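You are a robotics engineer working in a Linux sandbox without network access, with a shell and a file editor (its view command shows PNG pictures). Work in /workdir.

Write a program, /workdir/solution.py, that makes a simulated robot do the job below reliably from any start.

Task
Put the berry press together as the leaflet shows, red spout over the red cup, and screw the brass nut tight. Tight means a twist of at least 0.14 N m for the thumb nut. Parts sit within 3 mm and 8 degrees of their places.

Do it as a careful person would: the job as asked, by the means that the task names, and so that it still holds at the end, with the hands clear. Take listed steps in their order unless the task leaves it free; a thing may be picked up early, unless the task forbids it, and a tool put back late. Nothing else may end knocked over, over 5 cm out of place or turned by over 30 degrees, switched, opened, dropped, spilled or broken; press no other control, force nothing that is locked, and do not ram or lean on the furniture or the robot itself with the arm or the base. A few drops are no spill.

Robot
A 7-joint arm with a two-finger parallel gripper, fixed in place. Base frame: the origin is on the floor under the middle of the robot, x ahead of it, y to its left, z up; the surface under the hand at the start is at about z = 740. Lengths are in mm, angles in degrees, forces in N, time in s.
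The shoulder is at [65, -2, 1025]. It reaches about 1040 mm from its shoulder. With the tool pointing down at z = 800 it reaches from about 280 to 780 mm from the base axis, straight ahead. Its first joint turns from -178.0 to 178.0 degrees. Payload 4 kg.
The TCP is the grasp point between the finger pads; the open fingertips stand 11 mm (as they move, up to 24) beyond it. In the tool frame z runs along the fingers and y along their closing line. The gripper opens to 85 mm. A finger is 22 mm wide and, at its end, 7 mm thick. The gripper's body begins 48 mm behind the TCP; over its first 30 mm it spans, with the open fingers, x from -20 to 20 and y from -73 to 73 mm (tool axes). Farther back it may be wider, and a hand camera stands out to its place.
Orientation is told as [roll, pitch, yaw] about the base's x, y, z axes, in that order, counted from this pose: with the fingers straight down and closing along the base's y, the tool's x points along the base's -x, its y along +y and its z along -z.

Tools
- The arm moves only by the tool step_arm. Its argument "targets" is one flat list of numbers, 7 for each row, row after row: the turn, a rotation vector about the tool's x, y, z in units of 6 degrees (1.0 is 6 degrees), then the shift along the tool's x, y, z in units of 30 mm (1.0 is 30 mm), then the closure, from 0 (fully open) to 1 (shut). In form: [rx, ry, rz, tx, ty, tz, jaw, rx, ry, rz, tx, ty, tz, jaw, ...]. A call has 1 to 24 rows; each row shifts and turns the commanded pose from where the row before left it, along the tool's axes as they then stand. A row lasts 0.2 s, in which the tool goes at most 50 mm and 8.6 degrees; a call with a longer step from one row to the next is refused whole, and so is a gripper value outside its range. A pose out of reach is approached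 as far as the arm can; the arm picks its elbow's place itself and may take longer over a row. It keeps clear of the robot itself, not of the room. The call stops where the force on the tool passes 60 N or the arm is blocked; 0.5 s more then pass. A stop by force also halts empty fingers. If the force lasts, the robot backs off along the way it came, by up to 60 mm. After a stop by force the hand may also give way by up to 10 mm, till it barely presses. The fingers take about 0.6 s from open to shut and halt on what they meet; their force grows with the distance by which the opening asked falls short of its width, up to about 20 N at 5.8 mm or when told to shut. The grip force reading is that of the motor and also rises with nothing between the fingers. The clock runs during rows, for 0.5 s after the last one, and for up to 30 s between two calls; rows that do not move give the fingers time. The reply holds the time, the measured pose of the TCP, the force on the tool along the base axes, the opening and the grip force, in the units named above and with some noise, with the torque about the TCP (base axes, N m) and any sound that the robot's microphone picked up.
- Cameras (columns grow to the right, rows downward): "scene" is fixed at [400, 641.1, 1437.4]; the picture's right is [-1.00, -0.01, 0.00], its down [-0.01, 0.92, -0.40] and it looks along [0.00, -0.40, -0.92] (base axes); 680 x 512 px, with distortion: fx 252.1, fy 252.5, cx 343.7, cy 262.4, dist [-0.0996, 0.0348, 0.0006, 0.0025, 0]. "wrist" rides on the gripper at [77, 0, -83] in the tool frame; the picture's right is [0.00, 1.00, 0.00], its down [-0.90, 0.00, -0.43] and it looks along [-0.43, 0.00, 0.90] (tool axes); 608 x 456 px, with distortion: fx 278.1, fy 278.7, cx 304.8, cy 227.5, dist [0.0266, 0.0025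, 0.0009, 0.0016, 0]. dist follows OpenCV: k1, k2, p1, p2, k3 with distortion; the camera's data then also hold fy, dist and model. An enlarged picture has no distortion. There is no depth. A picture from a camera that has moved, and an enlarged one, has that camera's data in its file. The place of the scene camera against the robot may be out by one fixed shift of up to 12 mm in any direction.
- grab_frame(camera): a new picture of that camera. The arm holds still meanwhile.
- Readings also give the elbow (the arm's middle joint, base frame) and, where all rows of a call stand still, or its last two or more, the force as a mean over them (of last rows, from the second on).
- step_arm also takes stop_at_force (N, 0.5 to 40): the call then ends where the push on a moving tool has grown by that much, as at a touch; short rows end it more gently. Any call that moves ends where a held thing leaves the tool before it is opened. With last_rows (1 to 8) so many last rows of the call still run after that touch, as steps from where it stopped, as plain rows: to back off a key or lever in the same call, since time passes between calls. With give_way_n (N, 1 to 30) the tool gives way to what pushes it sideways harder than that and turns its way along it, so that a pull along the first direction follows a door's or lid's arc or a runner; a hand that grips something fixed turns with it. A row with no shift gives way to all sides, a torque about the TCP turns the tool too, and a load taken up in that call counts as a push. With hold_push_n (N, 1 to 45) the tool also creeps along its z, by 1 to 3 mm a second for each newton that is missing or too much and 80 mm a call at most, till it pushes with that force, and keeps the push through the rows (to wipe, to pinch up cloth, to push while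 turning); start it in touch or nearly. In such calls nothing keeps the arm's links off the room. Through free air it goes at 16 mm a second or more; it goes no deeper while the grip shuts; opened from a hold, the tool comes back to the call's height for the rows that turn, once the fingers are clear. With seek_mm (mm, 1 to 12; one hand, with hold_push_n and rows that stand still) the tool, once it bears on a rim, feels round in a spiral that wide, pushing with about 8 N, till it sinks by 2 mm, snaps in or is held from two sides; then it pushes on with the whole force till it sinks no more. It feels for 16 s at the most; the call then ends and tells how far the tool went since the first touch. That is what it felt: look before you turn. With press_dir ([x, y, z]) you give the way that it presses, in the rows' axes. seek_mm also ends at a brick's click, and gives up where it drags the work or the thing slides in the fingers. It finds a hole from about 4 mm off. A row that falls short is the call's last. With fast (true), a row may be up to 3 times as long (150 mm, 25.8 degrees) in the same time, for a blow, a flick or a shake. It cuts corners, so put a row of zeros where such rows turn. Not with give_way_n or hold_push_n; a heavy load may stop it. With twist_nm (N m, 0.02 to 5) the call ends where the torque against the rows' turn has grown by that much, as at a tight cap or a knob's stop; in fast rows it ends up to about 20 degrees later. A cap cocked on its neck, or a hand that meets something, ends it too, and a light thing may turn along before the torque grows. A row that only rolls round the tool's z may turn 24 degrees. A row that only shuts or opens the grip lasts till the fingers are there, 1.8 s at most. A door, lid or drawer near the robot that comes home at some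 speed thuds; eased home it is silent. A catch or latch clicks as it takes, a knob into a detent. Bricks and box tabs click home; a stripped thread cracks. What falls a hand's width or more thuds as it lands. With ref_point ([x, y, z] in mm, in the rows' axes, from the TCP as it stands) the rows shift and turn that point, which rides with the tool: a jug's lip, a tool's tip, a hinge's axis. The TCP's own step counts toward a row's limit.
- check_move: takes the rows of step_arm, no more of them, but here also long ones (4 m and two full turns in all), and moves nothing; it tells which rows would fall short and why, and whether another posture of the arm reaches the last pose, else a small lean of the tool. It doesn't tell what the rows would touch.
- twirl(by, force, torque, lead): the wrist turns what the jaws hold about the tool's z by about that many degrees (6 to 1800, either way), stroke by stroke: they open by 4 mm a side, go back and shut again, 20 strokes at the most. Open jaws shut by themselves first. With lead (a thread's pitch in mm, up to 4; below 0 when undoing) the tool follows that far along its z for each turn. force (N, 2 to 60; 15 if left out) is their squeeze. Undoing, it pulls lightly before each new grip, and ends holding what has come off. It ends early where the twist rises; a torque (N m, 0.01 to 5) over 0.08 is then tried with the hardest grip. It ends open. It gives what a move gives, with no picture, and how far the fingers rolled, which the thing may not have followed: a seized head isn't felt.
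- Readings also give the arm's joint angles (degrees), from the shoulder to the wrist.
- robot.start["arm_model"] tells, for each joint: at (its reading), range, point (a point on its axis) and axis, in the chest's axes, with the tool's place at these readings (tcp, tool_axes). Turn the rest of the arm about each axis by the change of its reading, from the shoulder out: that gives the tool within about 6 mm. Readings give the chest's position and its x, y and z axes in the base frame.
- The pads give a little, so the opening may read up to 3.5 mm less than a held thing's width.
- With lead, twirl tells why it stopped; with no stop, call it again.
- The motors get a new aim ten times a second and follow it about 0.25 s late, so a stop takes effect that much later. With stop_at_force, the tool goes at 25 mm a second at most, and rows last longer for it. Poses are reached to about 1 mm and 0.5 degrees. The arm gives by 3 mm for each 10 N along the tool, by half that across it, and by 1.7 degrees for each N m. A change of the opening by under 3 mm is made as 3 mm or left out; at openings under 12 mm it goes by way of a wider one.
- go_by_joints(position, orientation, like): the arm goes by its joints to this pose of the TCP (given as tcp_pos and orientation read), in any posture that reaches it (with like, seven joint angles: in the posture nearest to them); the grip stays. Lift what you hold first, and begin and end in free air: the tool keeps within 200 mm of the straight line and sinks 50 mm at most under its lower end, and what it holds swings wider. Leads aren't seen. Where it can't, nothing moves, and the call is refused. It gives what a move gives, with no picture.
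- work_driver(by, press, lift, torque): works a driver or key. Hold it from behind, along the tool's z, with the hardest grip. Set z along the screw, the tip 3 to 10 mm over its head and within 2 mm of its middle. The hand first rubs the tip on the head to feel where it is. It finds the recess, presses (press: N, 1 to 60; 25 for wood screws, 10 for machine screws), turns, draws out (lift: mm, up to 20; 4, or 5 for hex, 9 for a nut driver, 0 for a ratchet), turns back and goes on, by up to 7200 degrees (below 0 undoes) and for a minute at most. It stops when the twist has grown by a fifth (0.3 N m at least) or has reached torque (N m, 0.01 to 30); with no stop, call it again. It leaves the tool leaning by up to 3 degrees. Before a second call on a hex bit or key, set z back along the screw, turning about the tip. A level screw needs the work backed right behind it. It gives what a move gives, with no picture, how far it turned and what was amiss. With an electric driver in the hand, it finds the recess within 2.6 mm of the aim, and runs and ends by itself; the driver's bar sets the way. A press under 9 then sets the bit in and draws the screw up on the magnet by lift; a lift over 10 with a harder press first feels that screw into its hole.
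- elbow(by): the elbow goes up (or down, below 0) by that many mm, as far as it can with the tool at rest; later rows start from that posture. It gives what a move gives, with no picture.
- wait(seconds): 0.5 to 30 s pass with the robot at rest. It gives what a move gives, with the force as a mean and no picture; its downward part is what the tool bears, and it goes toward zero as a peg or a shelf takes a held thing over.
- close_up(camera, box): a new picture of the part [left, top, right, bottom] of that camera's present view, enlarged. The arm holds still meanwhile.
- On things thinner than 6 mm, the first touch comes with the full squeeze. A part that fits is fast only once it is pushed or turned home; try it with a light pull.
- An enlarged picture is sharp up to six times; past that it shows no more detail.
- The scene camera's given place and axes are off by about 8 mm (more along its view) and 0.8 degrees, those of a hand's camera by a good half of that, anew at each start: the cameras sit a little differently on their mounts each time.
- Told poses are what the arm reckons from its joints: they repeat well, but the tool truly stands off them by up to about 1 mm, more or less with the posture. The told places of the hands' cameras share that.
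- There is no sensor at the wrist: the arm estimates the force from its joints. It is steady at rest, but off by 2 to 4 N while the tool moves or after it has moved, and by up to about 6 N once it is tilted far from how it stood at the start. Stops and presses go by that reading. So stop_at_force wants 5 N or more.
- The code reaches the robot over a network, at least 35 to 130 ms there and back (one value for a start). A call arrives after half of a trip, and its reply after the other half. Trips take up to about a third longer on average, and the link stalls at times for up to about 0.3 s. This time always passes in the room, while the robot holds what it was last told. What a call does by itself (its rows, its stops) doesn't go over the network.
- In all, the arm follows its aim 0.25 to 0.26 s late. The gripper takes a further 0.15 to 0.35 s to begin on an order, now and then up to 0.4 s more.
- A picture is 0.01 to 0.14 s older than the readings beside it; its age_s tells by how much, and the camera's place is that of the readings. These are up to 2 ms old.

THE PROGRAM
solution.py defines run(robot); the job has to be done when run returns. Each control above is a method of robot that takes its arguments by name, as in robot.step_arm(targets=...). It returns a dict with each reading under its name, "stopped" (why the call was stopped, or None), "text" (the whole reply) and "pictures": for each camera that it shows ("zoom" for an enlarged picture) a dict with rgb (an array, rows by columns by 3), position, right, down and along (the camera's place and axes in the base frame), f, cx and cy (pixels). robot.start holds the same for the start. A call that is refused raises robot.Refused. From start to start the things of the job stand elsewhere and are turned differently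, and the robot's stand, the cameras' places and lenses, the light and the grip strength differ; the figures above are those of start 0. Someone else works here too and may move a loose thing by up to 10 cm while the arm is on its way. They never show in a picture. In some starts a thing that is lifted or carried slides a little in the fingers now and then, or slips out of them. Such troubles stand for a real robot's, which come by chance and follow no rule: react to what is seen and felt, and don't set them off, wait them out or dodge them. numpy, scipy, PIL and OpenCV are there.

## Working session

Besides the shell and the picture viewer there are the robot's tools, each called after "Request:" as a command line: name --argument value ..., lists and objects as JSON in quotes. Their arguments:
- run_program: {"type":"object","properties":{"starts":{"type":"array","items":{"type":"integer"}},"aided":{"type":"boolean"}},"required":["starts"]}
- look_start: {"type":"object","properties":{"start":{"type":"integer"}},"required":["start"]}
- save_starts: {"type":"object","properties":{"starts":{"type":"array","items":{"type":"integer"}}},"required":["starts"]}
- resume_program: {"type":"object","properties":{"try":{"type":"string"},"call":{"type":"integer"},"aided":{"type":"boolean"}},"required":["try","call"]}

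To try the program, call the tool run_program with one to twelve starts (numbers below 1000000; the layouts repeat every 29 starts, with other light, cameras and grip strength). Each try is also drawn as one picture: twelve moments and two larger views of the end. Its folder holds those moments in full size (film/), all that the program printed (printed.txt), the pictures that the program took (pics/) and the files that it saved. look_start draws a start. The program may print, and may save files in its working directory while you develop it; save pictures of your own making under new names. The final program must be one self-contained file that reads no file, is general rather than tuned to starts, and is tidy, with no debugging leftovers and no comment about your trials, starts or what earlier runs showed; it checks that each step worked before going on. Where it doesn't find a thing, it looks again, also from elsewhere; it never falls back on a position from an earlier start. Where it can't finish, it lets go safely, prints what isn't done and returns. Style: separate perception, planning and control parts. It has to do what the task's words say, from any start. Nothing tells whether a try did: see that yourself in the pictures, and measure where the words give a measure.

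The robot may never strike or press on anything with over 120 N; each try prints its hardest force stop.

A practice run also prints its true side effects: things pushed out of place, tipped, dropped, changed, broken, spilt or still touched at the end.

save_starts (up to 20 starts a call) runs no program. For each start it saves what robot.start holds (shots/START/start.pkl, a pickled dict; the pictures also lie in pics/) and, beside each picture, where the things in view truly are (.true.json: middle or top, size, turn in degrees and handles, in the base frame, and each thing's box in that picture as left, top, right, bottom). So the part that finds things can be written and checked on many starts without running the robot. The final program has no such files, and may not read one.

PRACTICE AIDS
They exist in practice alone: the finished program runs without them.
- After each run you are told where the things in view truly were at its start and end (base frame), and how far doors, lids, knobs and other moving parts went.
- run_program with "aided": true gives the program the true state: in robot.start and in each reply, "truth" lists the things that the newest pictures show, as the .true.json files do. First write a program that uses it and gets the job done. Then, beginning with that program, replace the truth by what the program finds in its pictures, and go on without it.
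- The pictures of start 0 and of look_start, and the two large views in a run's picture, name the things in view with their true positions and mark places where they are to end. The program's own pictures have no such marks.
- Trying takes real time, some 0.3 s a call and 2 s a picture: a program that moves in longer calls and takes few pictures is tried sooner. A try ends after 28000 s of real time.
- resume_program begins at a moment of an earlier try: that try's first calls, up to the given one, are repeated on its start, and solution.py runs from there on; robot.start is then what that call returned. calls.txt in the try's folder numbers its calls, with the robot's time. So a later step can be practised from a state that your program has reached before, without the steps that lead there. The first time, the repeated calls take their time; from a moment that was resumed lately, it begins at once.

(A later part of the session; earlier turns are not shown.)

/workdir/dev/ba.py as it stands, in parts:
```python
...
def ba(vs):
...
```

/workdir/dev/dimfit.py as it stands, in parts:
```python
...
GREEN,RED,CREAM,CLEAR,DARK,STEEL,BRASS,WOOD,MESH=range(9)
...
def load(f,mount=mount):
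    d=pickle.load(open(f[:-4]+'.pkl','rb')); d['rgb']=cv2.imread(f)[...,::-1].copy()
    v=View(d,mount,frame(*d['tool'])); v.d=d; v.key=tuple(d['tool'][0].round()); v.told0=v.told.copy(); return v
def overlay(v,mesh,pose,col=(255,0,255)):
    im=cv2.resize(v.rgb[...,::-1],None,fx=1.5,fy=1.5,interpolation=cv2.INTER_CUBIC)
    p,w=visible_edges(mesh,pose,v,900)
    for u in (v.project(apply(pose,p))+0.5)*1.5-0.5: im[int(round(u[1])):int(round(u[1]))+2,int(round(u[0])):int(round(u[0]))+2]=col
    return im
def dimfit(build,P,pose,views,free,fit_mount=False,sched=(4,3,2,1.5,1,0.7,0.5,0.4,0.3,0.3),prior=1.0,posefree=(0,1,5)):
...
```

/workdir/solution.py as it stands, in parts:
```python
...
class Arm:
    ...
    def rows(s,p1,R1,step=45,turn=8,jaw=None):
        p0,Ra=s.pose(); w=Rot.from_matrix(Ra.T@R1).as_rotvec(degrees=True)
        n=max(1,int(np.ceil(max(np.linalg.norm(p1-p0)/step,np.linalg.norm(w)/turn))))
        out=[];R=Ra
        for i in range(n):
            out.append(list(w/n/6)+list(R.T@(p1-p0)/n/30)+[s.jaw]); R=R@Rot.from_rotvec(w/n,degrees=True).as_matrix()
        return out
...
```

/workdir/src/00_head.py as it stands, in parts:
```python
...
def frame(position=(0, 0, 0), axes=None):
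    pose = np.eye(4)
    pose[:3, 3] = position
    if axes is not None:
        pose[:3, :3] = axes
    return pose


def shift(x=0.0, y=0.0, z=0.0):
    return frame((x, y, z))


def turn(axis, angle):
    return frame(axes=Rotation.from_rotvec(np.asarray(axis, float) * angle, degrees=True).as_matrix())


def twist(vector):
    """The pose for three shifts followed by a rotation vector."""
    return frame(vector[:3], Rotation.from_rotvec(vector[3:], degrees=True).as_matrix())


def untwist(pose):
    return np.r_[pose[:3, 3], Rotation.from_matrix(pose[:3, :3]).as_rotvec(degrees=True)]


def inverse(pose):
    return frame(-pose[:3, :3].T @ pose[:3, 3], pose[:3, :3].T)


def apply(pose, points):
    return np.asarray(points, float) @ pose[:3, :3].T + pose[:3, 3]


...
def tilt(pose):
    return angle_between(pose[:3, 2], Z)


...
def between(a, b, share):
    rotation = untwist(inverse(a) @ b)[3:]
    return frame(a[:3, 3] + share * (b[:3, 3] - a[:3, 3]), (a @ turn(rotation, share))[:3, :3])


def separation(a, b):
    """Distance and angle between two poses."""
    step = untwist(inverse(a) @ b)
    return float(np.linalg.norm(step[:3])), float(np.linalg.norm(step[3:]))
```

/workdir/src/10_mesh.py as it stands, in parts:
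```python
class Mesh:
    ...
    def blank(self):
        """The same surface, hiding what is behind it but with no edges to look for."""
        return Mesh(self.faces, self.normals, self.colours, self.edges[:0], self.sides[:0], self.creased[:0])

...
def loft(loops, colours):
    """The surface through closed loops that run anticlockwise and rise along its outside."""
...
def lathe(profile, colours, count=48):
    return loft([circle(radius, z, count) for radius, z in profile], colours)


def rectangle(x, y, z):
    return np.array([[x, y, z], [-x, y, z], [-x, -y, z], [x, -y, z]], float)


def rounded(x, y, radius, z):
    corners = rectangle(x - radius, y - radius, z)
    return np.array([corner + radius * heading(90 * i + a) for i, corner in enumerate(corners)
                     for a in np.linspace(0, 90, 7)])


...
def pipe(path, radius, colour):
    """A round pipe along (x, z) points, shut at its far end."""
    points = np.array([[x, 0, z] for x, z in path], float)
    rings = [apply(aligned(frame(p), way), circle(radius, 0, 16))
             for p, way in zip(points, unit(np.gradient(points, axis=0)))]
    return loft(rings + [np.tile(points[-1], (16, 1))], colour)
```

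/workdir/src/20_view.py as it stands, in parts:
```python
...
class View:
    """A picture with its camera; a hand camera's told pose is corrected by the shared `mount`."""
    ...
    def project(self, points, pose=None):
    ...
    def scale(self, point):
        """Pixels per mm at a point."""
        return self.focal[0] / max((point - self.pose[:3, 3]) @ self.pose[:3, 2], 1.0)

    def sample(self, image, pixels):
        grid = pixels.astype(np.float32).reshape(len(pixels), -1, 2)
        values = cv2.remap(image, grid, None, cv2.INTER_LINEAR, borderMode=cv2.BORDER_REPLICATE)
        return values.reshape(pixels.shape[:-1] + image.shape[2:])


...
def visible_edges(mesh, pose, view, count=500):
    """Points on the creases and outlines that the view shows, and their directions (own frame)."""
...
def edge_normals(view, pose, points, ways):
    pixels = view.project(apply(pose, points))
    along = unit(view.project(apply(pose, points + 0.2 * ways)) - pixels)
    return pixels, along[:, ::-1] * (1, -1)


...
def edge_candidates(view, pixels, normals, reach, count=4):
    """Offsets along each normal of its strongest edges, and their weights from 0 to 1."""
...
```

View /workdir/view/g.png

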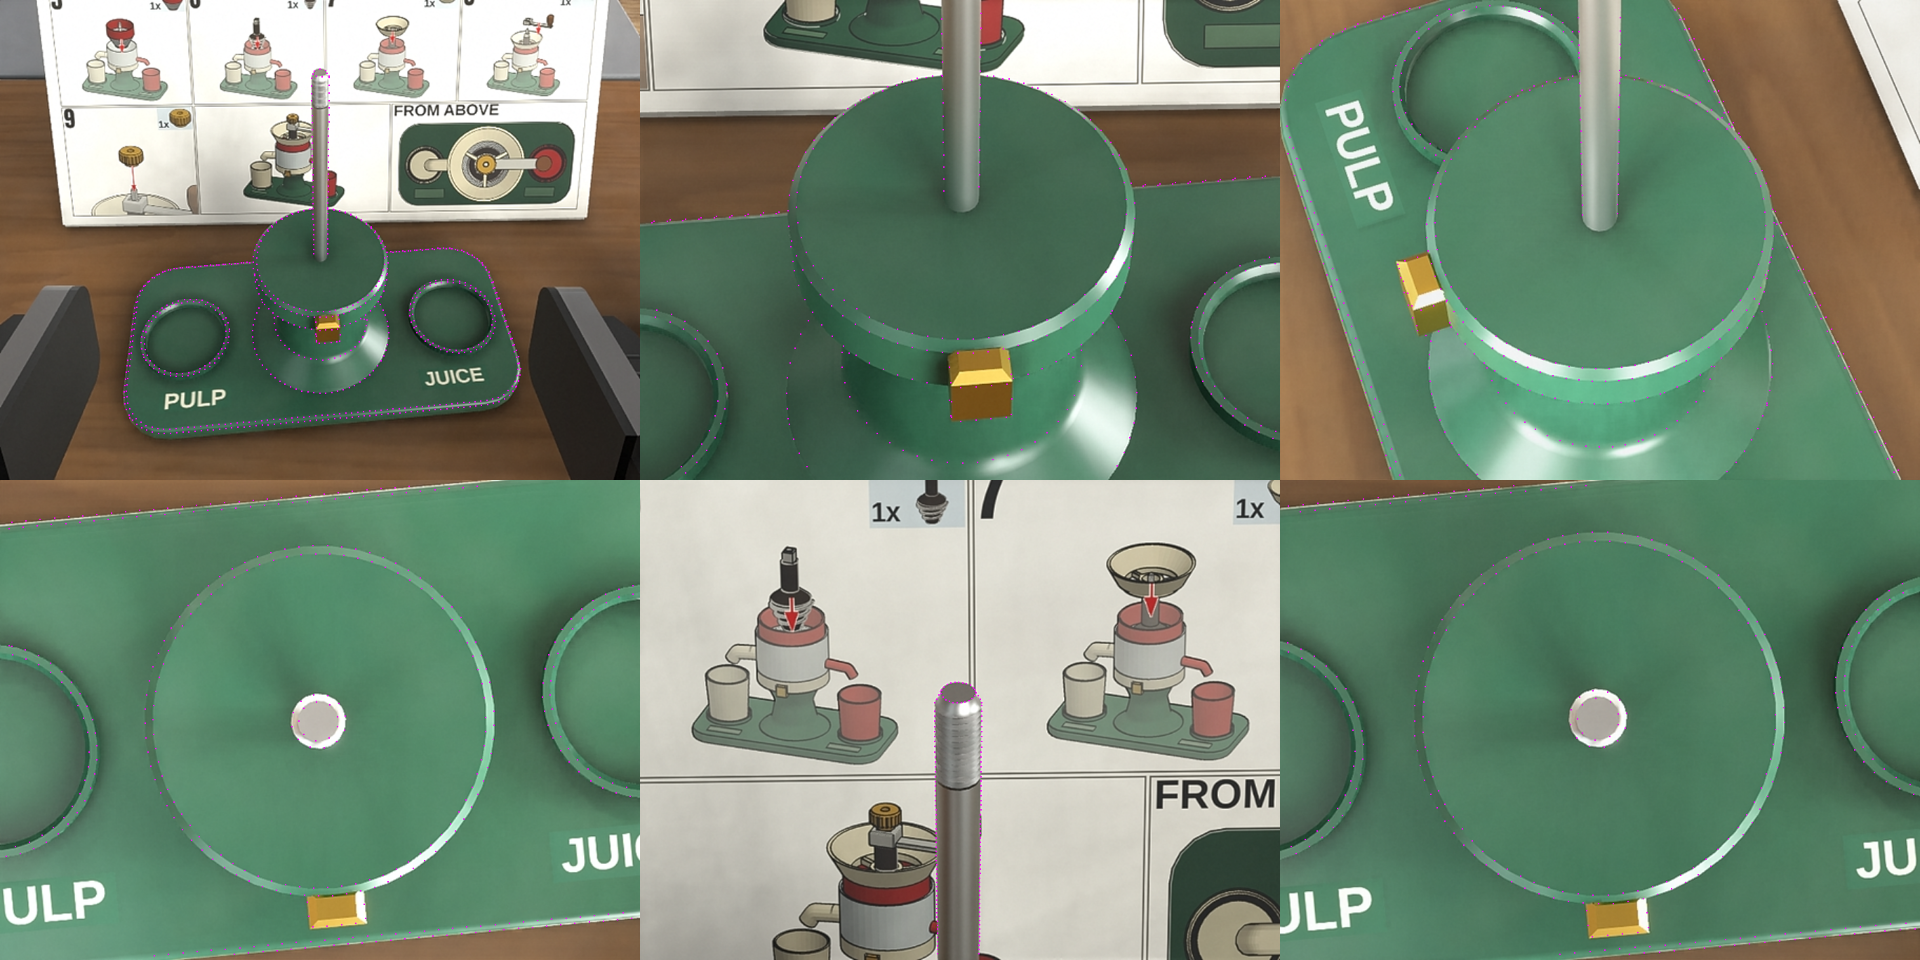

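```bash
cd /workdir; cat > dev/f2.py <<'EOF'
exec(open('dev/dimfit.py').read())
A='runs/004_start0/x%03d_%s_z.png';B='runs/005_start0/x%03d_%s_z.png'
ims=[]
def go(build,P,pose,vs,fixed=(),show=(0,1),posefree=(0,1),pre=()):
    vs=[load(f) for f in vs]
    P,pose=dimfit(build,P,pose,vs,list(pre),sched=(3,2,2,1.5),posefree=posefree) 
    P,pose=dimfit(build,P,pose,vs,[k for k in P if k not in fixed],sched=(1.6,1.6,1.5,1,1,.7,.7,.5,.5,.4,.3),posefree=posefree)
    for i in show: ims.append(cv2.resize(overlay(vs[i],build(P),pose,(255,0,0)),(640,480)))
def cup(P):
    g=type('o',(),P); return lathe([(0,0),(g.rb,0),(g.rt,58),(g.ri,58),(g.rf,g.zf),(0,g.zf)],CREAM)
def sieve(P):
    g=type('o',(),P); return lathe([(g.rh,g.zf),(g.rh,0),(g.rb,0),(g.rb+.5,g.zb),(g.rc,g.zc),(g.rt,g.zc),(g.rt,68),(g.ri,68),(g.ri,g.zc),(g.rf,g.zf),(g.rh,g.zf),(g.rh,0)],[RED,RED,RED,MESH,RED,RED,RED,RED,MESH,RED,RED])
def hopper(P):
    g=type('o',(),P); return lathe([(g.rbi,0),(g.rb,0),(g.rb,g.zb),(g.rt,g.zt),(g.ri,g.zi),(g.rbi,g.zbi),(g.rbi,0)],CREAM)+lathe([(g.hi,g.h0),(g.ho,g.h0),(g.ho,g.h1),(g.hi,g.h1),(g.hi,g.h0)],CREAM)
def auger(P):
    g=type('o',(),P)
    return lathe([(0,0),(g.r0,0),(g.r1,g.z1),(g.r1,g.z2),(g.rs,g.z3),(g.rs,g.z4),(0,g.z4)],DARK)+loft([rectangle(g.s,g.s,g.z4-1),rectangle(g.s,g.s,g.top),rectangle(0,0,g.top)],STEEL)+lathe([(g.rh+.1,g.top+.1),(g.rh,g.top+.1),(g.rh,g.top)],STEEL,24)
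def crank(P):
    g=type('o',(),P)
    return loft([rectangle(g.si,g.si,0),rectangle(g.so,g.so,0),rectangle(g.so,g.so,g.h),rectangle(g.si,g.si,g.h),rectangle(g.si,g.si,0)],STEEL).at(shift(g.x0))+box((g.x0+12,-g.w,g.b0),(g.x1,g.w,g.b1),STEEL)+lathe([(5,g.b1),(g.kr,g.k0),(g.kr,g.k1),(g.kr-4,45),(0,45)],WOOD,24).at(shift(g.kx))
def nut(P):
    g=type('o',(),P); return lathe([(g.rh,0),(g.rb,0),(g.rb,g.zb),(g.r,g.zb),(g.r,g.zc),(g.rt,g.top),(g.rh,g.top),(g.rh,0)],BRASS)
def bowl(P):
    g=type('o',(),P)
    m=lathe([(42,0),(g.r0,0),(g.r0,g.z0),(g.rt,66),(g.ri,66),(g.rf,g.zf),(g.rh,g.zf),(g.rh,g.zf-5)],[CREAM,CREAM,CLEAR,CLEAR,CLEAR,CREAM,CREAM])
    return m+pipe([(44,g.a0),(g.ax,g.a1),(g.ax2,g.a2)],g.ar,RED)+pipe([(-44,g.b0),(-g.bx,g.b1),(-g.bx2,g.b2)],g.br,CREAM)
w=sys.argv[1:]
if 'cup' in w: go(cup,dict(rb=24,rt=28,ri=26,rf=22,zf=2),shift(252,440,740),[A%(1,'cup'),A%(3,'cup')],show=(1,))
if 'sieve' in w: go(sieve,dict(rh=4.5,zf=3,rb=19,zb=3,rc=38,zc=44,rt=41.5,ri=38.5,rf=17),shift(134,593,740),[B%(17,'sieve'),A%(7,'sieve')])
if 'hopper' in w: go(hopper,dict(rbi=36,rb=39,zb=5,rt=56,zt=29,ri=53,zi=31,zbi=6,hi=11.5,ho=16,h0=0,h1=7),shift(627,327,740),[B%(21,'hopper'),A%(23,'hopper')])
if 'auger' in w: go(auger,dict(r0=11,r1=26,z1=42,z2=46,z3=57,rs=10,z4=94,s=7,top=108,rh=4.5),shift(483,274,752)@turn(Z,-42),[B%(19,'auger'),A%(19,'auger')],posefree=(0,1,5))
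if 'crank' in w: go(crank,dict(si=7.5,so=13,h=14,x0=-42,w=8,b0=0,b1=5,x1=52,kr=10,k0=22,k1=40,kx=44),shift(365,348,740)@turn(Z,-113),[B%(23,'crank'),A%(15,'crank'),A%(13,'crank')],posefree=(0,1,5),fixed=('x0',),pre=('kx',))
if 'nut' in w: go(nut,dict(rh=4,rb=9,zb=6,r=14.3,zc=17.5,rt=12.8,top=19),shift(581,184,740),[B%(25,'nut'),A%(27,'nut')])
if 'bowl' in w: go(bowl,dict(r0=46,z0=12,rt=46,ri=43.5,rf=42,zf=16,rh=4.5,a0=25,ax=76,a1=17,ax2=84,a2=8,ar=6,b0=30,bx=74,b1=20,bx2=84,b2=10,br=9),shift(240,789,740)@turn(Z,43),[B%(13,'bowl'),B%(15,'bowl'),A%(11,'bowl')],show=(0,1,2),posefree=(0,1,5))
while len(ims)%3: ims.append(ims[0]*0)
cv2.imwrite('view/g.png',np.vstack([np.hstack(ims[i:i+3]) for i in range(0,len(ims),3)]))
EOF
time python3 dev/f2.py cup sieve hopper auger crank nut bowl | grep -v '^{}'
```

```text
{'rb': 24.5, 'rt': 27.9, 'ri': 26.6, 'rf': 22.1, 'zf': 2.0} pose [252.02 440.44 740.     0.     0.     0.  ] rms 0.105 shifts [[0.1, -0.1, 0.1], [-0.1, 0.1, 0.0]]
{'rh': 4.8, 'zf': 3.2, 'rb': 19.6, 'zb': 3.2, 'rc': 37.8, 'zc': 39.8, 'rt': 42.2, 'ri': 39.6, 'rf': 18.9} pose [134.39 592.4  740.     0.     0.     0.  ] rms 0.116 shifts [[0.4, 0.0, 0.6], [-0.4, -0.0, -0.0]]
{'rbi': 33.9, 'rb': 38.6, 'zb': 3.9, 'rt': 57.1, 'zt': 29.7, 'ri': 53.4, 'zi': 29.8, 'zbi': 7.2, 'hi': 11.4, 'ho': 16.1, 'h0': -1.1, 'h1': 8.6} pose [626.69 327.47 740.     0.     0.     0.  ] rms 0.087 shifts [[0.2, -0.5, -0.0], [-0.2, 0.5, -0.1]]
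{'r0': 10.4, 'r1': 25.9, 'z1': 41.5, 'z2': 42.4, 'z3': 54.8, 'rs': 10.9, 'z4': 93.0, 's': 7.1, 'top': 106.6, 'rh': 4.4} pose [483.1  273.98 752.     0.     0.   -41.99] rms 0.117 shifts [[0.5, -0.0, 0.6], [-0.5, 0.0, -0.0]]
{'kx': 44.1} pose [ 364.91  348.03  740.     -0.     -0.   -113.1 ] rms 0.502 shifts [[0.3, -0.4, -0.5], [-0.1, 0.5, 0.1], [-0.2, -0.1, 0.1]]
{'si': 7.2, 'so': 12.8, 'h': 15.0, 'w': 7.9, 'b0': 2.7, 'b1': 3.2, 'x1': 51.0, 'kr': 11.9, 'k0': 21.3, 'k1': 39.4, 'kx': 42.7} pose [ 364.91  347.76  740.     -0.     -0.   -112.96] rms 0.124 shifts [[0.2, -0.3, -0.1], [-0.1, 0.4, 0.0], [-0.2, -0.2, 0.1]]
{'rh': 4.2, 'rb': 9.2, 'zb': 6.0, 'r': 14.9, 'zc': 16.6, 'rt': 13.5, 'top': 18.7} pose [580.23 183.92 740.     0.     0.     0.  ] rms 0.114 shifts [[0.4, -0.3, 0.1], [-0.4, 0.3, -0.0]]
{'r0': 46.3, 'z0': 16.0, 'rt': 46.3, 'ri': 43.9, 'rf': 42.6, 'zf': 16.0, 'rh': 4.6, 'a0': 25.1, 'ax': 76.1, 'a1': 17.2, 'ax2': 84.4, 'a2': 8.1, 'ar': 6.1, 'b0': 29.9, 'bx': 75.0, 'b1': 22.2, 'bx2': 83.3, 'b2': 12.9, 'br': 9.1} pose [239.85 788.   740.     0.     0.    43.32] rms 0.121 shifts [[0.7, -0.4, 0.6], [-0.5, -0.2, -0.1], [-0.2, 0.6, 0.9]]
real	0m11.967s
user	0m15.648s
sys	0m0.706s
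```

View /workdir/view/g.png

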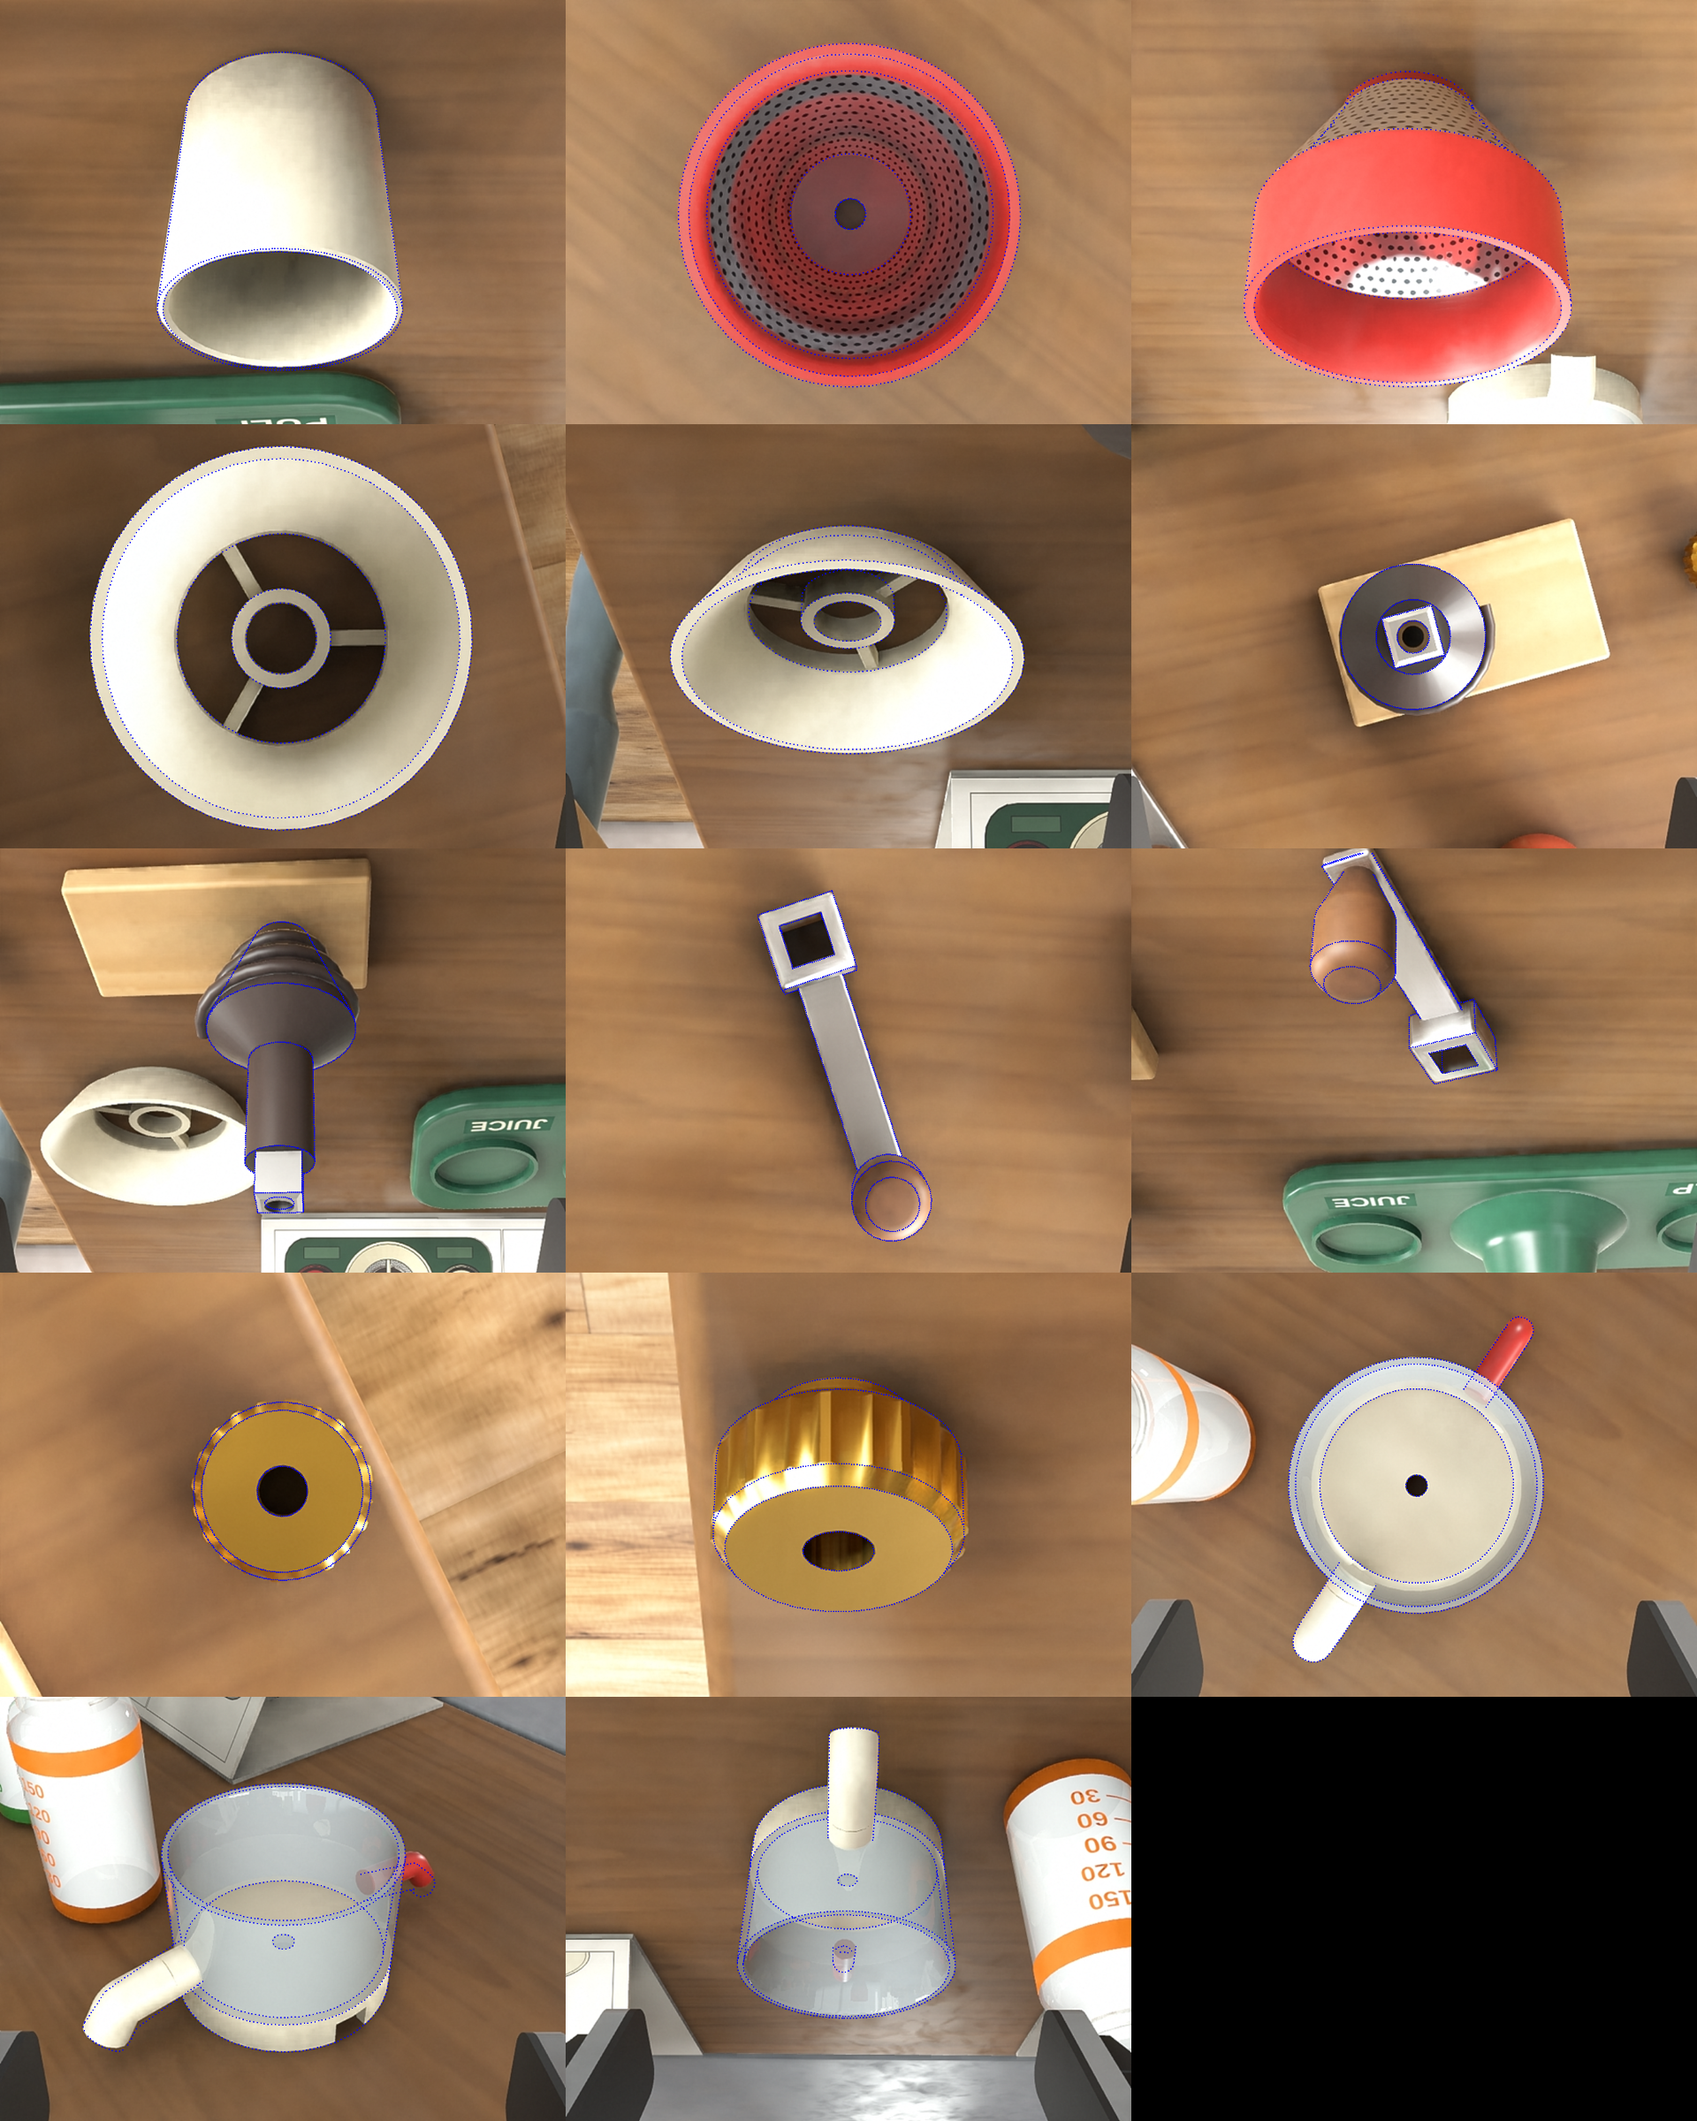

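```bash
cd /workdir
cat > src/15_shapes.py <<'EOF'

GREEN, RED, CREAM, CLEAR, DARK, STEEL, BRASS, WOOD, GAUZE = range(9)
RING_X = 90.0
ROD_TOP = 227.5


def foot_shape():
    """Origin under the rod, x towards the juice ring, the key on the -y side."""
    plate = loft([rounded(128, 62, 30, 0), rounded(128, 62, 30, 13), rounded(126, 60, 28, 15),
                  rounded(0, 0, 0, 15)], GREEN)
    ring = lathe([(29, 14), (29, 20), (27, 20), (27, 14)], GREEN, 32)
    column = lathe([(46, 14), (46, 15), (31, 29), (29, 39), (31, 64), (40, 79), (40, 92), (38, 94), (0, 94)], GREEN)
    rod = lathe([(4, 93), (4, ROD_TOP - 2.5), (2.9, ROD_TOP), (0, ROD_TOP)], STEEL, 24)
    key = loft([rectangle(6.5, 4, 76.5), rectangle(6.5, 4, 87), rectangle(5, 2.5, 90), rectangle(0, 0, 90)], BRASS)
    return plate + ring.at(shift(RING_X)) + ring.at(shift(-RING_X)) + column + rod + key.at(shift(y=-43))


def cup_shape(colour):
    return lathe([(0, 0), (24.5, 0), (28, 58), (26.3, 58), (22.4, 3), (0, 3)], colour)


def bowl_shape():
    """The red spout points along x."""
    body = lathe([(4.6, 16), (4.6, 12), (41, 12), (41, 0), (46, 0), (46, 16), (46, 66), (43.6, 66), (42.4, 16), (4.6, 16),
                  (4.6, 12)], [CREAM] * 5 + [CLEAR] * 3 + [CREAM] * 2)
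    return body + pipe([(44, 25), (74, 21), (84, 11)], 6, RED) + pipe([(-44, 30), (-75, 22), (-83, 13)], 9, CREAM)


def sieve_shape():
    return lathe([(4.7, 3), (4.7, 0), (19.5, 0), (20.5, 3), (40, 40), (42, 40), (42, 68), (39.4, 68), (39.4, 40),
                  (18.8, 3), (4.7, 3), (4.7, 0)], [RED] * 3 + [GAUZE] + [RED] * 4 + [GAUZE] + [RED] * 2)


def auger_shape():
    """The screw's flight ends on the +x side."""
    core = lathe([(0, 0), (10.5, 0), (26, 43), (11, 56), (11, 94), (0, 94)], DARK, 40)
    flight = lathe([(11, 4), (15, 6), (28, 36), (25, 39)], DARK, 24).blank()
    square = loft([rectangle(7, 7, 93), rectangle(7, 7, 106), rectangle(5.8, 5.8, 108), rectangle(0, 0, 108)], STEEL)
    return core + flight + square + lathe([(4.5, 108.1), (4.4, 108.1), (4.4, 108)], STEEL, 24)


def hopper_shape():
    funnel = lathe([(34, 8), (34, 0), (38, 0), (38.6, 5), (57, 30.6), (53.4, 30.6), (34, 8), (34, 0)], CREAM)
    return funnel + lathe([(11.4, 9.5), (11.4, 0), (16, 0), (16, 9.5), (11.4, 9.5), (11.4, 0)], CREAM, 32)


def crank_shape():
    """Origin under the socket, the arm along x."""
    socket = loft([rectangle(s, s, z) for s, z in ((7.3, 16), (7.3, 0), (12.9, 0), (12.9, 16), (7.3, 16), (7.3, 0))], STEEL)
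    knob = lathe([(5, 5), (11.8, 22), (11.8, 39), (10.6, 43), (7, 45), (0, 45)], WOOD, 24)
    return socket + box((12, -8, 0), (93, 8, 5), STEEL) + knob.at(shift(84.7))


def nut_shape():
    return lathe([(4.2, 19), (4.2, 0), (9.2, 0), (9.2, 6), (14.7, 6), (14.7, 16.9), (13.5, 19), (4.2, 19), (4.2, 0)], BRASS, 32)


def fingertip_reach(opening):
    """How far the fingertips stand beyond the TCP; they swing outward as they shut."""
    return float(np.sqrt(57.5 ** 2 - (opening / 2 - 5.5) ** 2)) - 33.0


def hand_shape(opening):
    """The gripper, its camera and the wrist, in the tool frame."""
    tip, y = fingertip_reach(opening), opening / 2
    knuckle = np.array([0, 55 + opening * 0.085, -64 - opening * 0.275])
    finger = box((-11, y, tip - 38), (11, y + 7.5, tip), DARK) + box((-8, y + 7, tip - 45), (8, y + 14, tip - 4), DARK)
    for start, end, width in (((0, y + 8, tip - 42), (0, y + 26, tip - 51), 14), ((0, y + 26, tip - 51), knuckle, 14),
                              ((0, y + 8, tip - 44), (0, 13, -78), 20)):
        way = np.array(end, float) - start
        link = box((-width, -6, -5), (width, 6, np.linalg.norm(way) + 5), DARK)
        finger += link.at(frame(start) @ turn(X, -np.degrees(np.arctan2(way[1], way[2]))))
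    palm = loft([rectangle(30, 42, -90), rectangle(20, 40, -78), rectangle(16, 26, -48), rectangle(0, 0, -48)], DARK)
    wrist = lathe([(47, -360), (47, -150), (39, -125), (39, -80), (0, -80)], DARK, 12)
    fittings = box((-60, -20, -120), (-36, 20, -72), DARK) + box((38, -47, -175), (82, 47, -125), DARK)
    camera = box((-17, -17, -32), (17, 17, -1), DARK).at(shift(77, 0, -83) @ turn(Y, -25.5))
    return finger + finger.at(turn(Z, 180)) + palm + wrist + fittings, camera

EOF
cat > src/25_fit.py <<'EOF'

@dataclass
class Fit:
    pose: np.ndarray
    score: float


def edge_field(view, blur):
    """Edge strength times (cos, sin) of twice the edge's direction, spread over `blur` pixels."""
    dx, dy = (cv2.Sobel(view.smooth, cv2.CV_32F, *order, scale=0.125) for order in ((1, 0), (0, 1)))
    xx, xy, yy = (dx * dx).sum(axis=2), (dx * dy).sum(axis=2), (dy * dy).sum(axis=2)
    return cv2.GaussianBlur(np.dstack([xx - yy, 2 * xy]) / (xx + yy + 30)[..., None], (0, 0), max(blur, 0.7))


def search_poses(mesh, pose, views, anchor, spread):
    """A few distinct poses that lay the mesh's edges on the pictures' edges.

    The pose is varied in the frame `anchor`, by about `spread` (three shifts, three turns)."""
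    rng = np.random.default_rng(1)
    spread = np.asarray(spread, float)
    tracks = []
    for view in views:
        points, ways = visible_edges(mesh, pose, view, 260)
        if len(points):
            normals = edge_normals(view, pose, points, ways)[1]
            double = np.c_[normals[:, 0] ** 2 - normals[:, 1] ** 2, 2 * normals[:, 0] * normals[:, 1]]
            tracks.append((view, apply(inverse(anchor) @ pose, points), double))
    leaders, width = np.zeros((1, 6)), spread
    for blur in max(spread[:3].max(), 1.5) * np.array([0.45, 0.3, 0.18, 0.1]):
        steps = np.vstack([leaders, leaders[rng.integers(len(leaders), size=1200)] + rng.normal(size=(1200, 6)) * width])
        spins = Rotation.from_rotvec(steps[:, 3:], degrees=True).as_matrix()
        merit = np.zeros(len(steps))
        for view, points, double in tracks:
            pixels = view.project(apply(anchor, points @ spins.transpose(0, 2, 1) + steps[:, None, :3]))
            response = view.sample(edge_field(view, blur * view.scale(pose[:3, 3])), pixels)
            merit += np.sum(response * double, axis=(1, 2))
        leaders, width = steps[np.argsort(-merit)[:30]], width * 0.45
    distinct = []
    for step in leaders:
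        if len(distinct) < 3 and all(np.max(np.abs(step - other) / (spread + 1e-6)) > 0.3 for other in distinct):
            distinct.append(step)
    return [anchor @ twist(step) @ inverse(anchor) @ pose for step in distinct]


def match_edges(view, pose, points, ways, tolerance):
    """For each edge point: pixel, normal, offset in pixels to the likeliest picture edge, and weight."""
    pixels, normals = edge_normals(view, pose, points, ways)
    sigma = max(tolerance * view.scale(pose[:3, 3]), 0.9)
    offsets, weights = edge_candidates(view, pixels, normals, 2.5 * sigma)
    weights = weights * np.exp(-0.5 * (offsets / sigma) ** 2)
    return pixels, normals, offsets[np.arange(len(offsets)), weights.argmax(axis=1)], weights.max(axis=1)


def refine_pose(mesh, pose, views, anchor, spread):
    """Least-squares fit of the mesh's edges; the score is the share of them found in the pictures."""
    nudges = [anchor @ twist(0.01 * row) @ inverse(anchor) for row in np.eye(6)]
    stiffness = np.diag(0.3 / np.maximum(spread, 1e-4) ** 2)
    tracks, score = [], 0.0
    for count, tolerance in enumerate((1.2, 0.9, 0.7, 0.5, 0.4, 0.3, 0.25, 0.25)):
        if count % 3 == 0:
            tracks = [(view, *visible_edges(mesh, pose, view)) for view in views]
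            tracks = [track for track in tracks if len(track[1]) > 20]
        if not tracks:
            return Fit(pose, 0.0)
        matrix, vector, found = stiffness.copy(), np.zeros(6), []
        for view, points, ways in tracks:
            pixels, normals, offsets, weights = match_edges(view, pose, points, ways, tolerance)
            slopes = np.array([np.sum((view.project(apply(nudge @ pose, points)) - pixels) * normals, axis=1) / 0.01
                               for nudge in nudges])
            matrix += (slopes * weights) @ slopes.T
            vector += (slopes * weights) @ offsets
            found.append(weights)
        pose = anchor @ twist(np.linalg.solve(matrix, vector)) @ inverse(anchor) @ pose
        score = float(np.mean(np.minimum(np.concatenate(found) / 0.45, 1)))
    return Fit(pose, score)


def fit_pose(mesh, pose, views, anchor, spread):
    starts = [pose] + search_poses(mesh, pose, views, anchor, spread)
    return max((refine_pose(mesh, start, views, anchor, spread) for start in starts), key=lambda fit: fit.score)

EOF
cat > dev/lib1.py <<'EOF'
import pickle
def hand(az,lean=0,side=0):
    return turn(Z,az+180)@frame(axes=TOOL_DOWN)@turn(X,side)@turn(Y,lean)
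def tool_of(r): return frame(r['tcp_pos'],Rotation.from_euler('xyz',r['orientation'],degrees=True).as_matrix()@TOOL_DOWN)
MOUNT=twist(np.array([1.29,-.46,-8.89,-.17,.01,-.08]))
class A:
    def __init__(s,robot,jaw=0.):
        s.r=robot; s.last=robot.start; s.jaw=jaw; s.n=0
    @property
    def T(s): return tool_of(s.last)
    def say(s,tag):
        l=s.last; print(tag,'t',l['time'],l['tcp_pos'],'F',l['ft_force'],'M',l['wrist_torque'],'w',l['grip_width'],l['gripper_force'],np.round(l['joint angles']).astype(int).tolist(),l['stopped'] or '',[x for x in l['text'].split('\n') if x.split(':')[0] not in ('time','tcp_pos','orientation','ft_force','wrist_torque','grip_width','gripper_force','joint angles','elbow','chest position','chest axes')])
    def move(s,T,step=40,tr=7,tag=None,**k):
        T0=s.T; d,a=separation(T0,T); n=max(1,int(np.ceil(max(d/step,a/tr))))
        P=[between(T0,T,i/n) for i in range(n+1)]; rows=[]
        for p,q in zip(P,P[1:]):
            u=untwist(inverse(p)@q); rows.append(list(u[3:]/6)+list(u[:3]/30)+[s.jaw])
        for i in range(0,n,24):
            s.last=s.r.step_arm(targets=[float(x) for r in rows[i:i+24] for x in r],**k)
            if s.last['stopped']: break
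        if tag or s.last['stopped'] or separation(s.T,T)[0]>2: s.say(f'{tag} err {(s.T-T)[:3,3].round(1)} {separation(s.T,T)[1]:.2f}')
    def grip(s,w):
        s.jaw=float(np.clip(1-w/85,0,1)); s.last=s.r.step_arm(targets=[0.]*6+[s.jaw]); s.say(f'grip {w}')
    def snap(s,tag,pts=None,cam='wrist'):
        box=None
        if pts is not None:
            C=s.T@frame((77,0,-83),np.array([[0,1,0],[-.9028,0,-.43],[-.43,0,.9028]]).T)@MOUNT
            l=apply(inverse(C),pts); u=l[:,:2]/l[:,2:]*278+[304.8,227.5]
            lo=np.maximum(u.min(0)-10,0); hi=np.minimum(u.max(0)+10,[608,456]); c=(lo+hi)/2; h=max((hi-lo)[1]/2,(hi-lo)[0]*3/8,38)
            c=np.clip(c,[h*4/3,h],[608-h*4/3,456-h]); box=[int(c[0]-h*4/3),int(c[1]-h),int(c[0]+h*4/3),int(c[1]+h)]
        r=s.r.grab_frame(camera=cam) if box is None else s.r.close_up(camera=cam,box=box)
        p=list(r['pictures'].values())[0]; T=s.T
        d=dict(p); d['tool']=(T[:3,3],T[:3,:3]); d['truth']=r.get('truth'); d['width']=s.last['grip_width']
        cv2.imwrite(f'x{s.n:03d}_{tag}.png',p['rgb'][...,::-1]); del d['rgb']
        pickle.dump(d,open(f'x{s.n:03d}_{tag}.pkl','wb')); s.n+=1
        return View(p,MOUNT,T,[hand_shape(s.last['grip_width']+1)[0].at(T)])
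    def inhand(s,tag,mesh,held,sym=True):
        pose=s.T@held; v=s.snap(tag,apply(pose,mesh.faces.reshape(-1,3)))
        f=fit_pose(mesh,pose,[v],frame(s.T[:3,3],pose[:3,:3]),(2,2,2,3,3,0 if sym else 3))
        im=v.rgb[...,::-1].copy(); p,w=visible_edges(mesh,f.pose,v,500)
        for u in v.project(apply(f.pose,p)).round().astype(int): im[u[1],u[0]]=(255,0,0)
        cv2.imwrite(f'o{s.n-1:03d}_{tag}.png',im)
        print('inhand',tag,round(f.score,2),untwist(inverse(pose)@f.pose).round(1),'at',f.pose[:3,3].round(1),'tilt',round(tilt(f.pose),1))
        return inverse(s.T)@f.pose
def up(T,z): T=T.copy(); T[2,3]=z; return T
FOOT=shift(456.6,532.1,739)@turn(Z,-39.6)
def pick(a,T,op,w):
    if a.T[2,3]<1040: a.move(up(a.T,1040))
    a.move(up(T,1040)); a.grip(op); a.move(shift(z=40)@T); a.move(T,step=10,tag='at',stop_at_force=10); a.grip(0)
    a.move(shift(z=60)@T,step=15,tag='lift')
def thread_on(a,name,mesh,held,seat,sym=True,entry=0,spare=0):
    held=a.inhand(name,mesh,held,sym)
    over=up(seat,739+ROD_TOP+12-entry)
    a.move(up(a.T,(over@inverse(held))[2,3]+15)); a.move(shift(z=15)@over@inverse(held)); a.move(over@inverse(held),tag='over')
    held=a.inhand(name,mesh,held,sym)
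    for i in range(2): a.move(shift(z=-6)@over@inverse(held),tag='fine')
    a.move(shift(z=-30)@over@inverse(held),step=3,tag='in',stop_at_force=8)
    a.move(shift(z=-6)@seat@inverse(held),step=6,tag='down',stop_at_force=8)
    print('part z',(a.T@held)[:3,3].round(1)-[0,0,739])
    a.inhand(name,mesh,held,sym)
def grasp(h,phi,lean,w,r=0,side=0,depth=0):
    return turn(Z,phi)@shift(0,r,h)@hand(0,lean,side)@shift(z=depth-fingertip_reach(w))
EOF
cat > dev/e3.py <<'EOF'
def run(robot):
    a=A(robot)
    T=shift(252,440,1040)@hand(-120+90,0); a.move(T); T=shift(252,440,1040)@hand(66,15); a.move(T,tag='a')
    for i in range(2):
        a.last=robot.step_arm(targets=[0.]*7); a.say('zero')
    for i in range(3): a.move(T,tag='again')
    # cups
    for name,xy,rx,az,azp in (('cup',(252,440.4),-90,66,50+30),('red',(422,171),90,25,50-30)):
        G=grasp(30,0,25,54); P=shift(*xy,739)@turn(Z,az)
        pick(a,P@G,78,54); held=a.inhand(name,cup_shape(CREAM),inverse(G))
        S=frame((FOOT@shift(rx,0,15))[:3,3])@turn(Z,azp)
        a.move(up(a.T,1020)); a.move(up(S@inverse(held),1020)); a.move(shift(z=15)@S@inverse(held),tag='over')
        a.move(shift(z=-5)@S@inverse(held),step=3,tag='down',stop_at_force=6); print('part z',(a.T@held)[:3,3].round(1)-[0,0,739])
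        a.grip(68); a.move(shift(z=60)@a.T)
    # bowl
    P=shift(239.85,788,739)@turn(Z,43.3); G=grasp(66-15,90-28,40,4,r=-44.5,depth=0)
    G=G@shift(x=0); G=turn(Z,62)@shift(5,-44.5,51)@hand(0,40)@shift(z=-fingertip_reach(4))
    pick(a,P@G,26,4)
    thread_on(a,'bowl',bowl_shape(),inverse(G),FOOT@shift(z=82),False,12)
    a.grip(20); a.move(a.T@shift(z=-40),step=10,tag='away')
    a.snap('after')
    # sieve
    P=shift(134.4,592.4,739)@turn(Z,83); G=shift(5,-40.5,68-15)@hand(0,40)@shift(z=-fingertip_reach(4))
    pick(a,P@G,26,4)
    thread_on(a,'sieve',sieve_shape(),inverse(G),frame(FOOT[:3,3])@shift(z=98)@turn(Z,53))
    a.grip(20); a.move(a.T@shift(z=-40),step=10,tag='away')
    a.snap('after')
    # auger
    P=shift(483.1,274,751)@turn(Z,-42); G=grasp(72,90,25,22)
    pick(a,P@G,50,22)
    thread_on(a,'auger',auger_shape(),inverse(G),FOOT@shift(z=101),False)
    a.grip(40); a.move(a.T@shift(z=-50),step=10,tag='away')
    a.snap('after')
EOF
cat src/00* src/1* src/2* dev/lib1.py dev/e3.py > solution.py; python3 -c "
exec(open('solution.py').read())
print([round(fingertip_reach(w),1) for w in (85,55,29,0)], hand(0,30).round(2)); print(len(foot_shape().faces),len(hand_shape(20)[0].faces))"
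```

```text
[11.0, 20.1, 23.8, 24.2] [[ 0.87 -0.    0.5   0.  ]
 [-0.   -1.   -0.    0.  ]
 [ 0.5   0.   -0.87  0.  ]
 [ 0.    0.    0.    1.  ]]
744 204
```

Request:
run_program --starts '[0]' --aided true

```text
start 0: the program ran to its end; ended at 152 s after 126 calls; force stops 0; side effects: none; picture: runs/006_start0/film.png
truly, at the start (base frame, mm): berry press foot middle [456.0, 532.0, 854.0], turned -40.0 degrees; pulp cup middle [252.0, 440.0, 769.0], turned -169.0 degrees; juice cup middle [422.0, 171.0, 769.0], turned -15.0 degrees; press bowl middle [239.0, 788.0, 773.0], turned 43.0 degrees; cone sieve middle [134.0, 593.0, 774.0], turned -71.0 degrees; auger middle [483.0, 274.0, 806.0], turned -42.0 degrees; hopper middle [627.0, 327.0, 755.0], turned -90.0 degrees; berry press crank middle [365.0, 348.0, 762.0], turned -113.0 degrees; thumb nut middle [581.0, 184.0, 749.0], turned 152.0 degrees; green hood middle [57.0, 750.0, 765.0], turned -45.0 degrees; drying board middle [500.0, 260.0, 763.0], turned -42.0 degrees
truly, at the end (base frame, mm): berry press foot middle [456.0, 532.0, 854.0], turned -40.0 degrees; pulp cup middle [252.0, 440.0, 769.0], turned -169.0 degrees; juice cup middle [422.0, 171.0, 769.0], turned -15.0 degrees; press bowl middle [239.0, 788.0, 773.0], turned 43.0 degrees; cone sieve middle [134.0, 593.0, 774.0], turned -71.0 degrees; auger middle [483.0, 274.0, 806.0], turned -42.0 degrees; hopper middle [627.0, 327.0, 755.0], turned -90.0 degrees; berry press crank middle [365.0, 348.0, 762.0], turned -113.0 degrees; thumb nut middle [581.0, 184.0, 749.0], turned 152.0 degrees; drying board middle [500.0, 260.0, 763.0], turned -42.0 degrees
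.0 degrees)', "joints allow a turn about the tool's z of: [360.0, 0.0]"]
over err [-247.5 -213.6  -75.9] 74.12 t 119.9 [201.5, 316.9, 1006.0] F [0.2, 1.6, 1.0] M [-0.03, 0.1, -0.48] w 0.0 14.8 [36, 56, -119, 133, 72, 117, 176]  ['out of reach, approached as far as the arm can: row 1 (row 1: joint 6, 7 at its end (1 is at the shoulder); short by 30.0 mm and 7.0 degrees)', "joints allow a turn about the tool's z of: [360.0, 0.0]"]
inhand auger 0.25 [ 2.3 -0.4 -1.6 -0.3 -1.5  1.9] at [232.1 370.5 920.6] tilt 37.4
fine err [-247.9 -213.3  -71.9] 71.82 t 121.0 [201.4, 317.0, 1005.7] F [0.3, 1.4, 1.4] M [-0.02, 0.13, -0.44] w 0.0 15.3 [36, 56, -119, 133, 72, 117, 176]  ['out of reach, approached as far as the arm can: row 1 (row 1: joint 6, 7 at its end (1 is at the shoulder); short by 30.0 mm and 6.0 degrees)', "joints allow a turn about the tool's z of: [360.0, 0.0]"]
fine err [-247.9 -213.3  -71.9] 71.82 t 121.8 [201.4, 317.0, 1005.7] F [0.2, 1.6, 1.4] M [-0.03, 0.14, -0.46] w 0.0 14.5 [36, 56, -119, 133, 72, 117, 176]  ['out of reach, approached as far as the arm can: row 1 (row 1: joint 6, 7 at its end (1 is at the shoulder); short by 30.0 mm and 6.0 degrees)', "joints allow a turn about the tool's z of: [360.0, 0.0]"]
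in err [-221.5 -236.2  -72.8] 63.53 t 146.9 [227.8, 294.1, 980.8] F [-0.8, 1.2, 0.1] M [-0.23, -0.06, -0.41] w 0.0 15.0 [39, 56, -114, 145, 74, 117, 175]  ["joints allow a turn about the tool's z of: [360.0, 0.0]"]
down err [-221.5 -235.    40.6] 63.53 t 149.3 [227.8, 295.3, 979.7] F [-1.3, 0.7, 0.4] M [-0.23, -0.09, -0.3] w 0.0 15.2 [39, 56, -114, 145, 74, 117, 175]  ['out of reach, approached as far as the arm can: row 1 (row 1: joint 4, 6, 7 at its end (1 is at the shoulder); short by 6.0 mm and 1.0 degrees)', "joints allow a turn about the tool's z of: [360.0, 0.0]"]
part z [266.2 350.9 159.8]
inhand auger 0.23 [  1.7 -14.    1.3  -7.2   0.1   3.9] at [252.7 350.1 894.5] tilt 37.1
grip 40 t 150.8 [227.8, 295.3, 979.8] F [-1.2, 0.7, 0.4] M [-0.24, -0.06, -0.29] w 40.0 0.0 [39, 56, -114, 145, 74, 117, 175]  ['mean force: [-1.23, 0.67, 0.35]', "joints allow a turn about the tool's z of: [360.0, 0.0]"]
away err [ 8.6  6.6 -8.5] 0.10 t 152.3 [205.4, 281.4, 1004.7] F [-1.4, -1.2, -2.2] M [0.27, -0.25, -0.2] w 40.0 0.1 [39, 49, -118, 143, 67, 114, 174]  ["out of reach, approached as far as the arm can: row 5 (row 5: the arm would meet the robot's body; short by 5.0 mm and 0.0 degrees)", "joints allow a turn about the tool's z of: [360.0, 0.0]"]
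```

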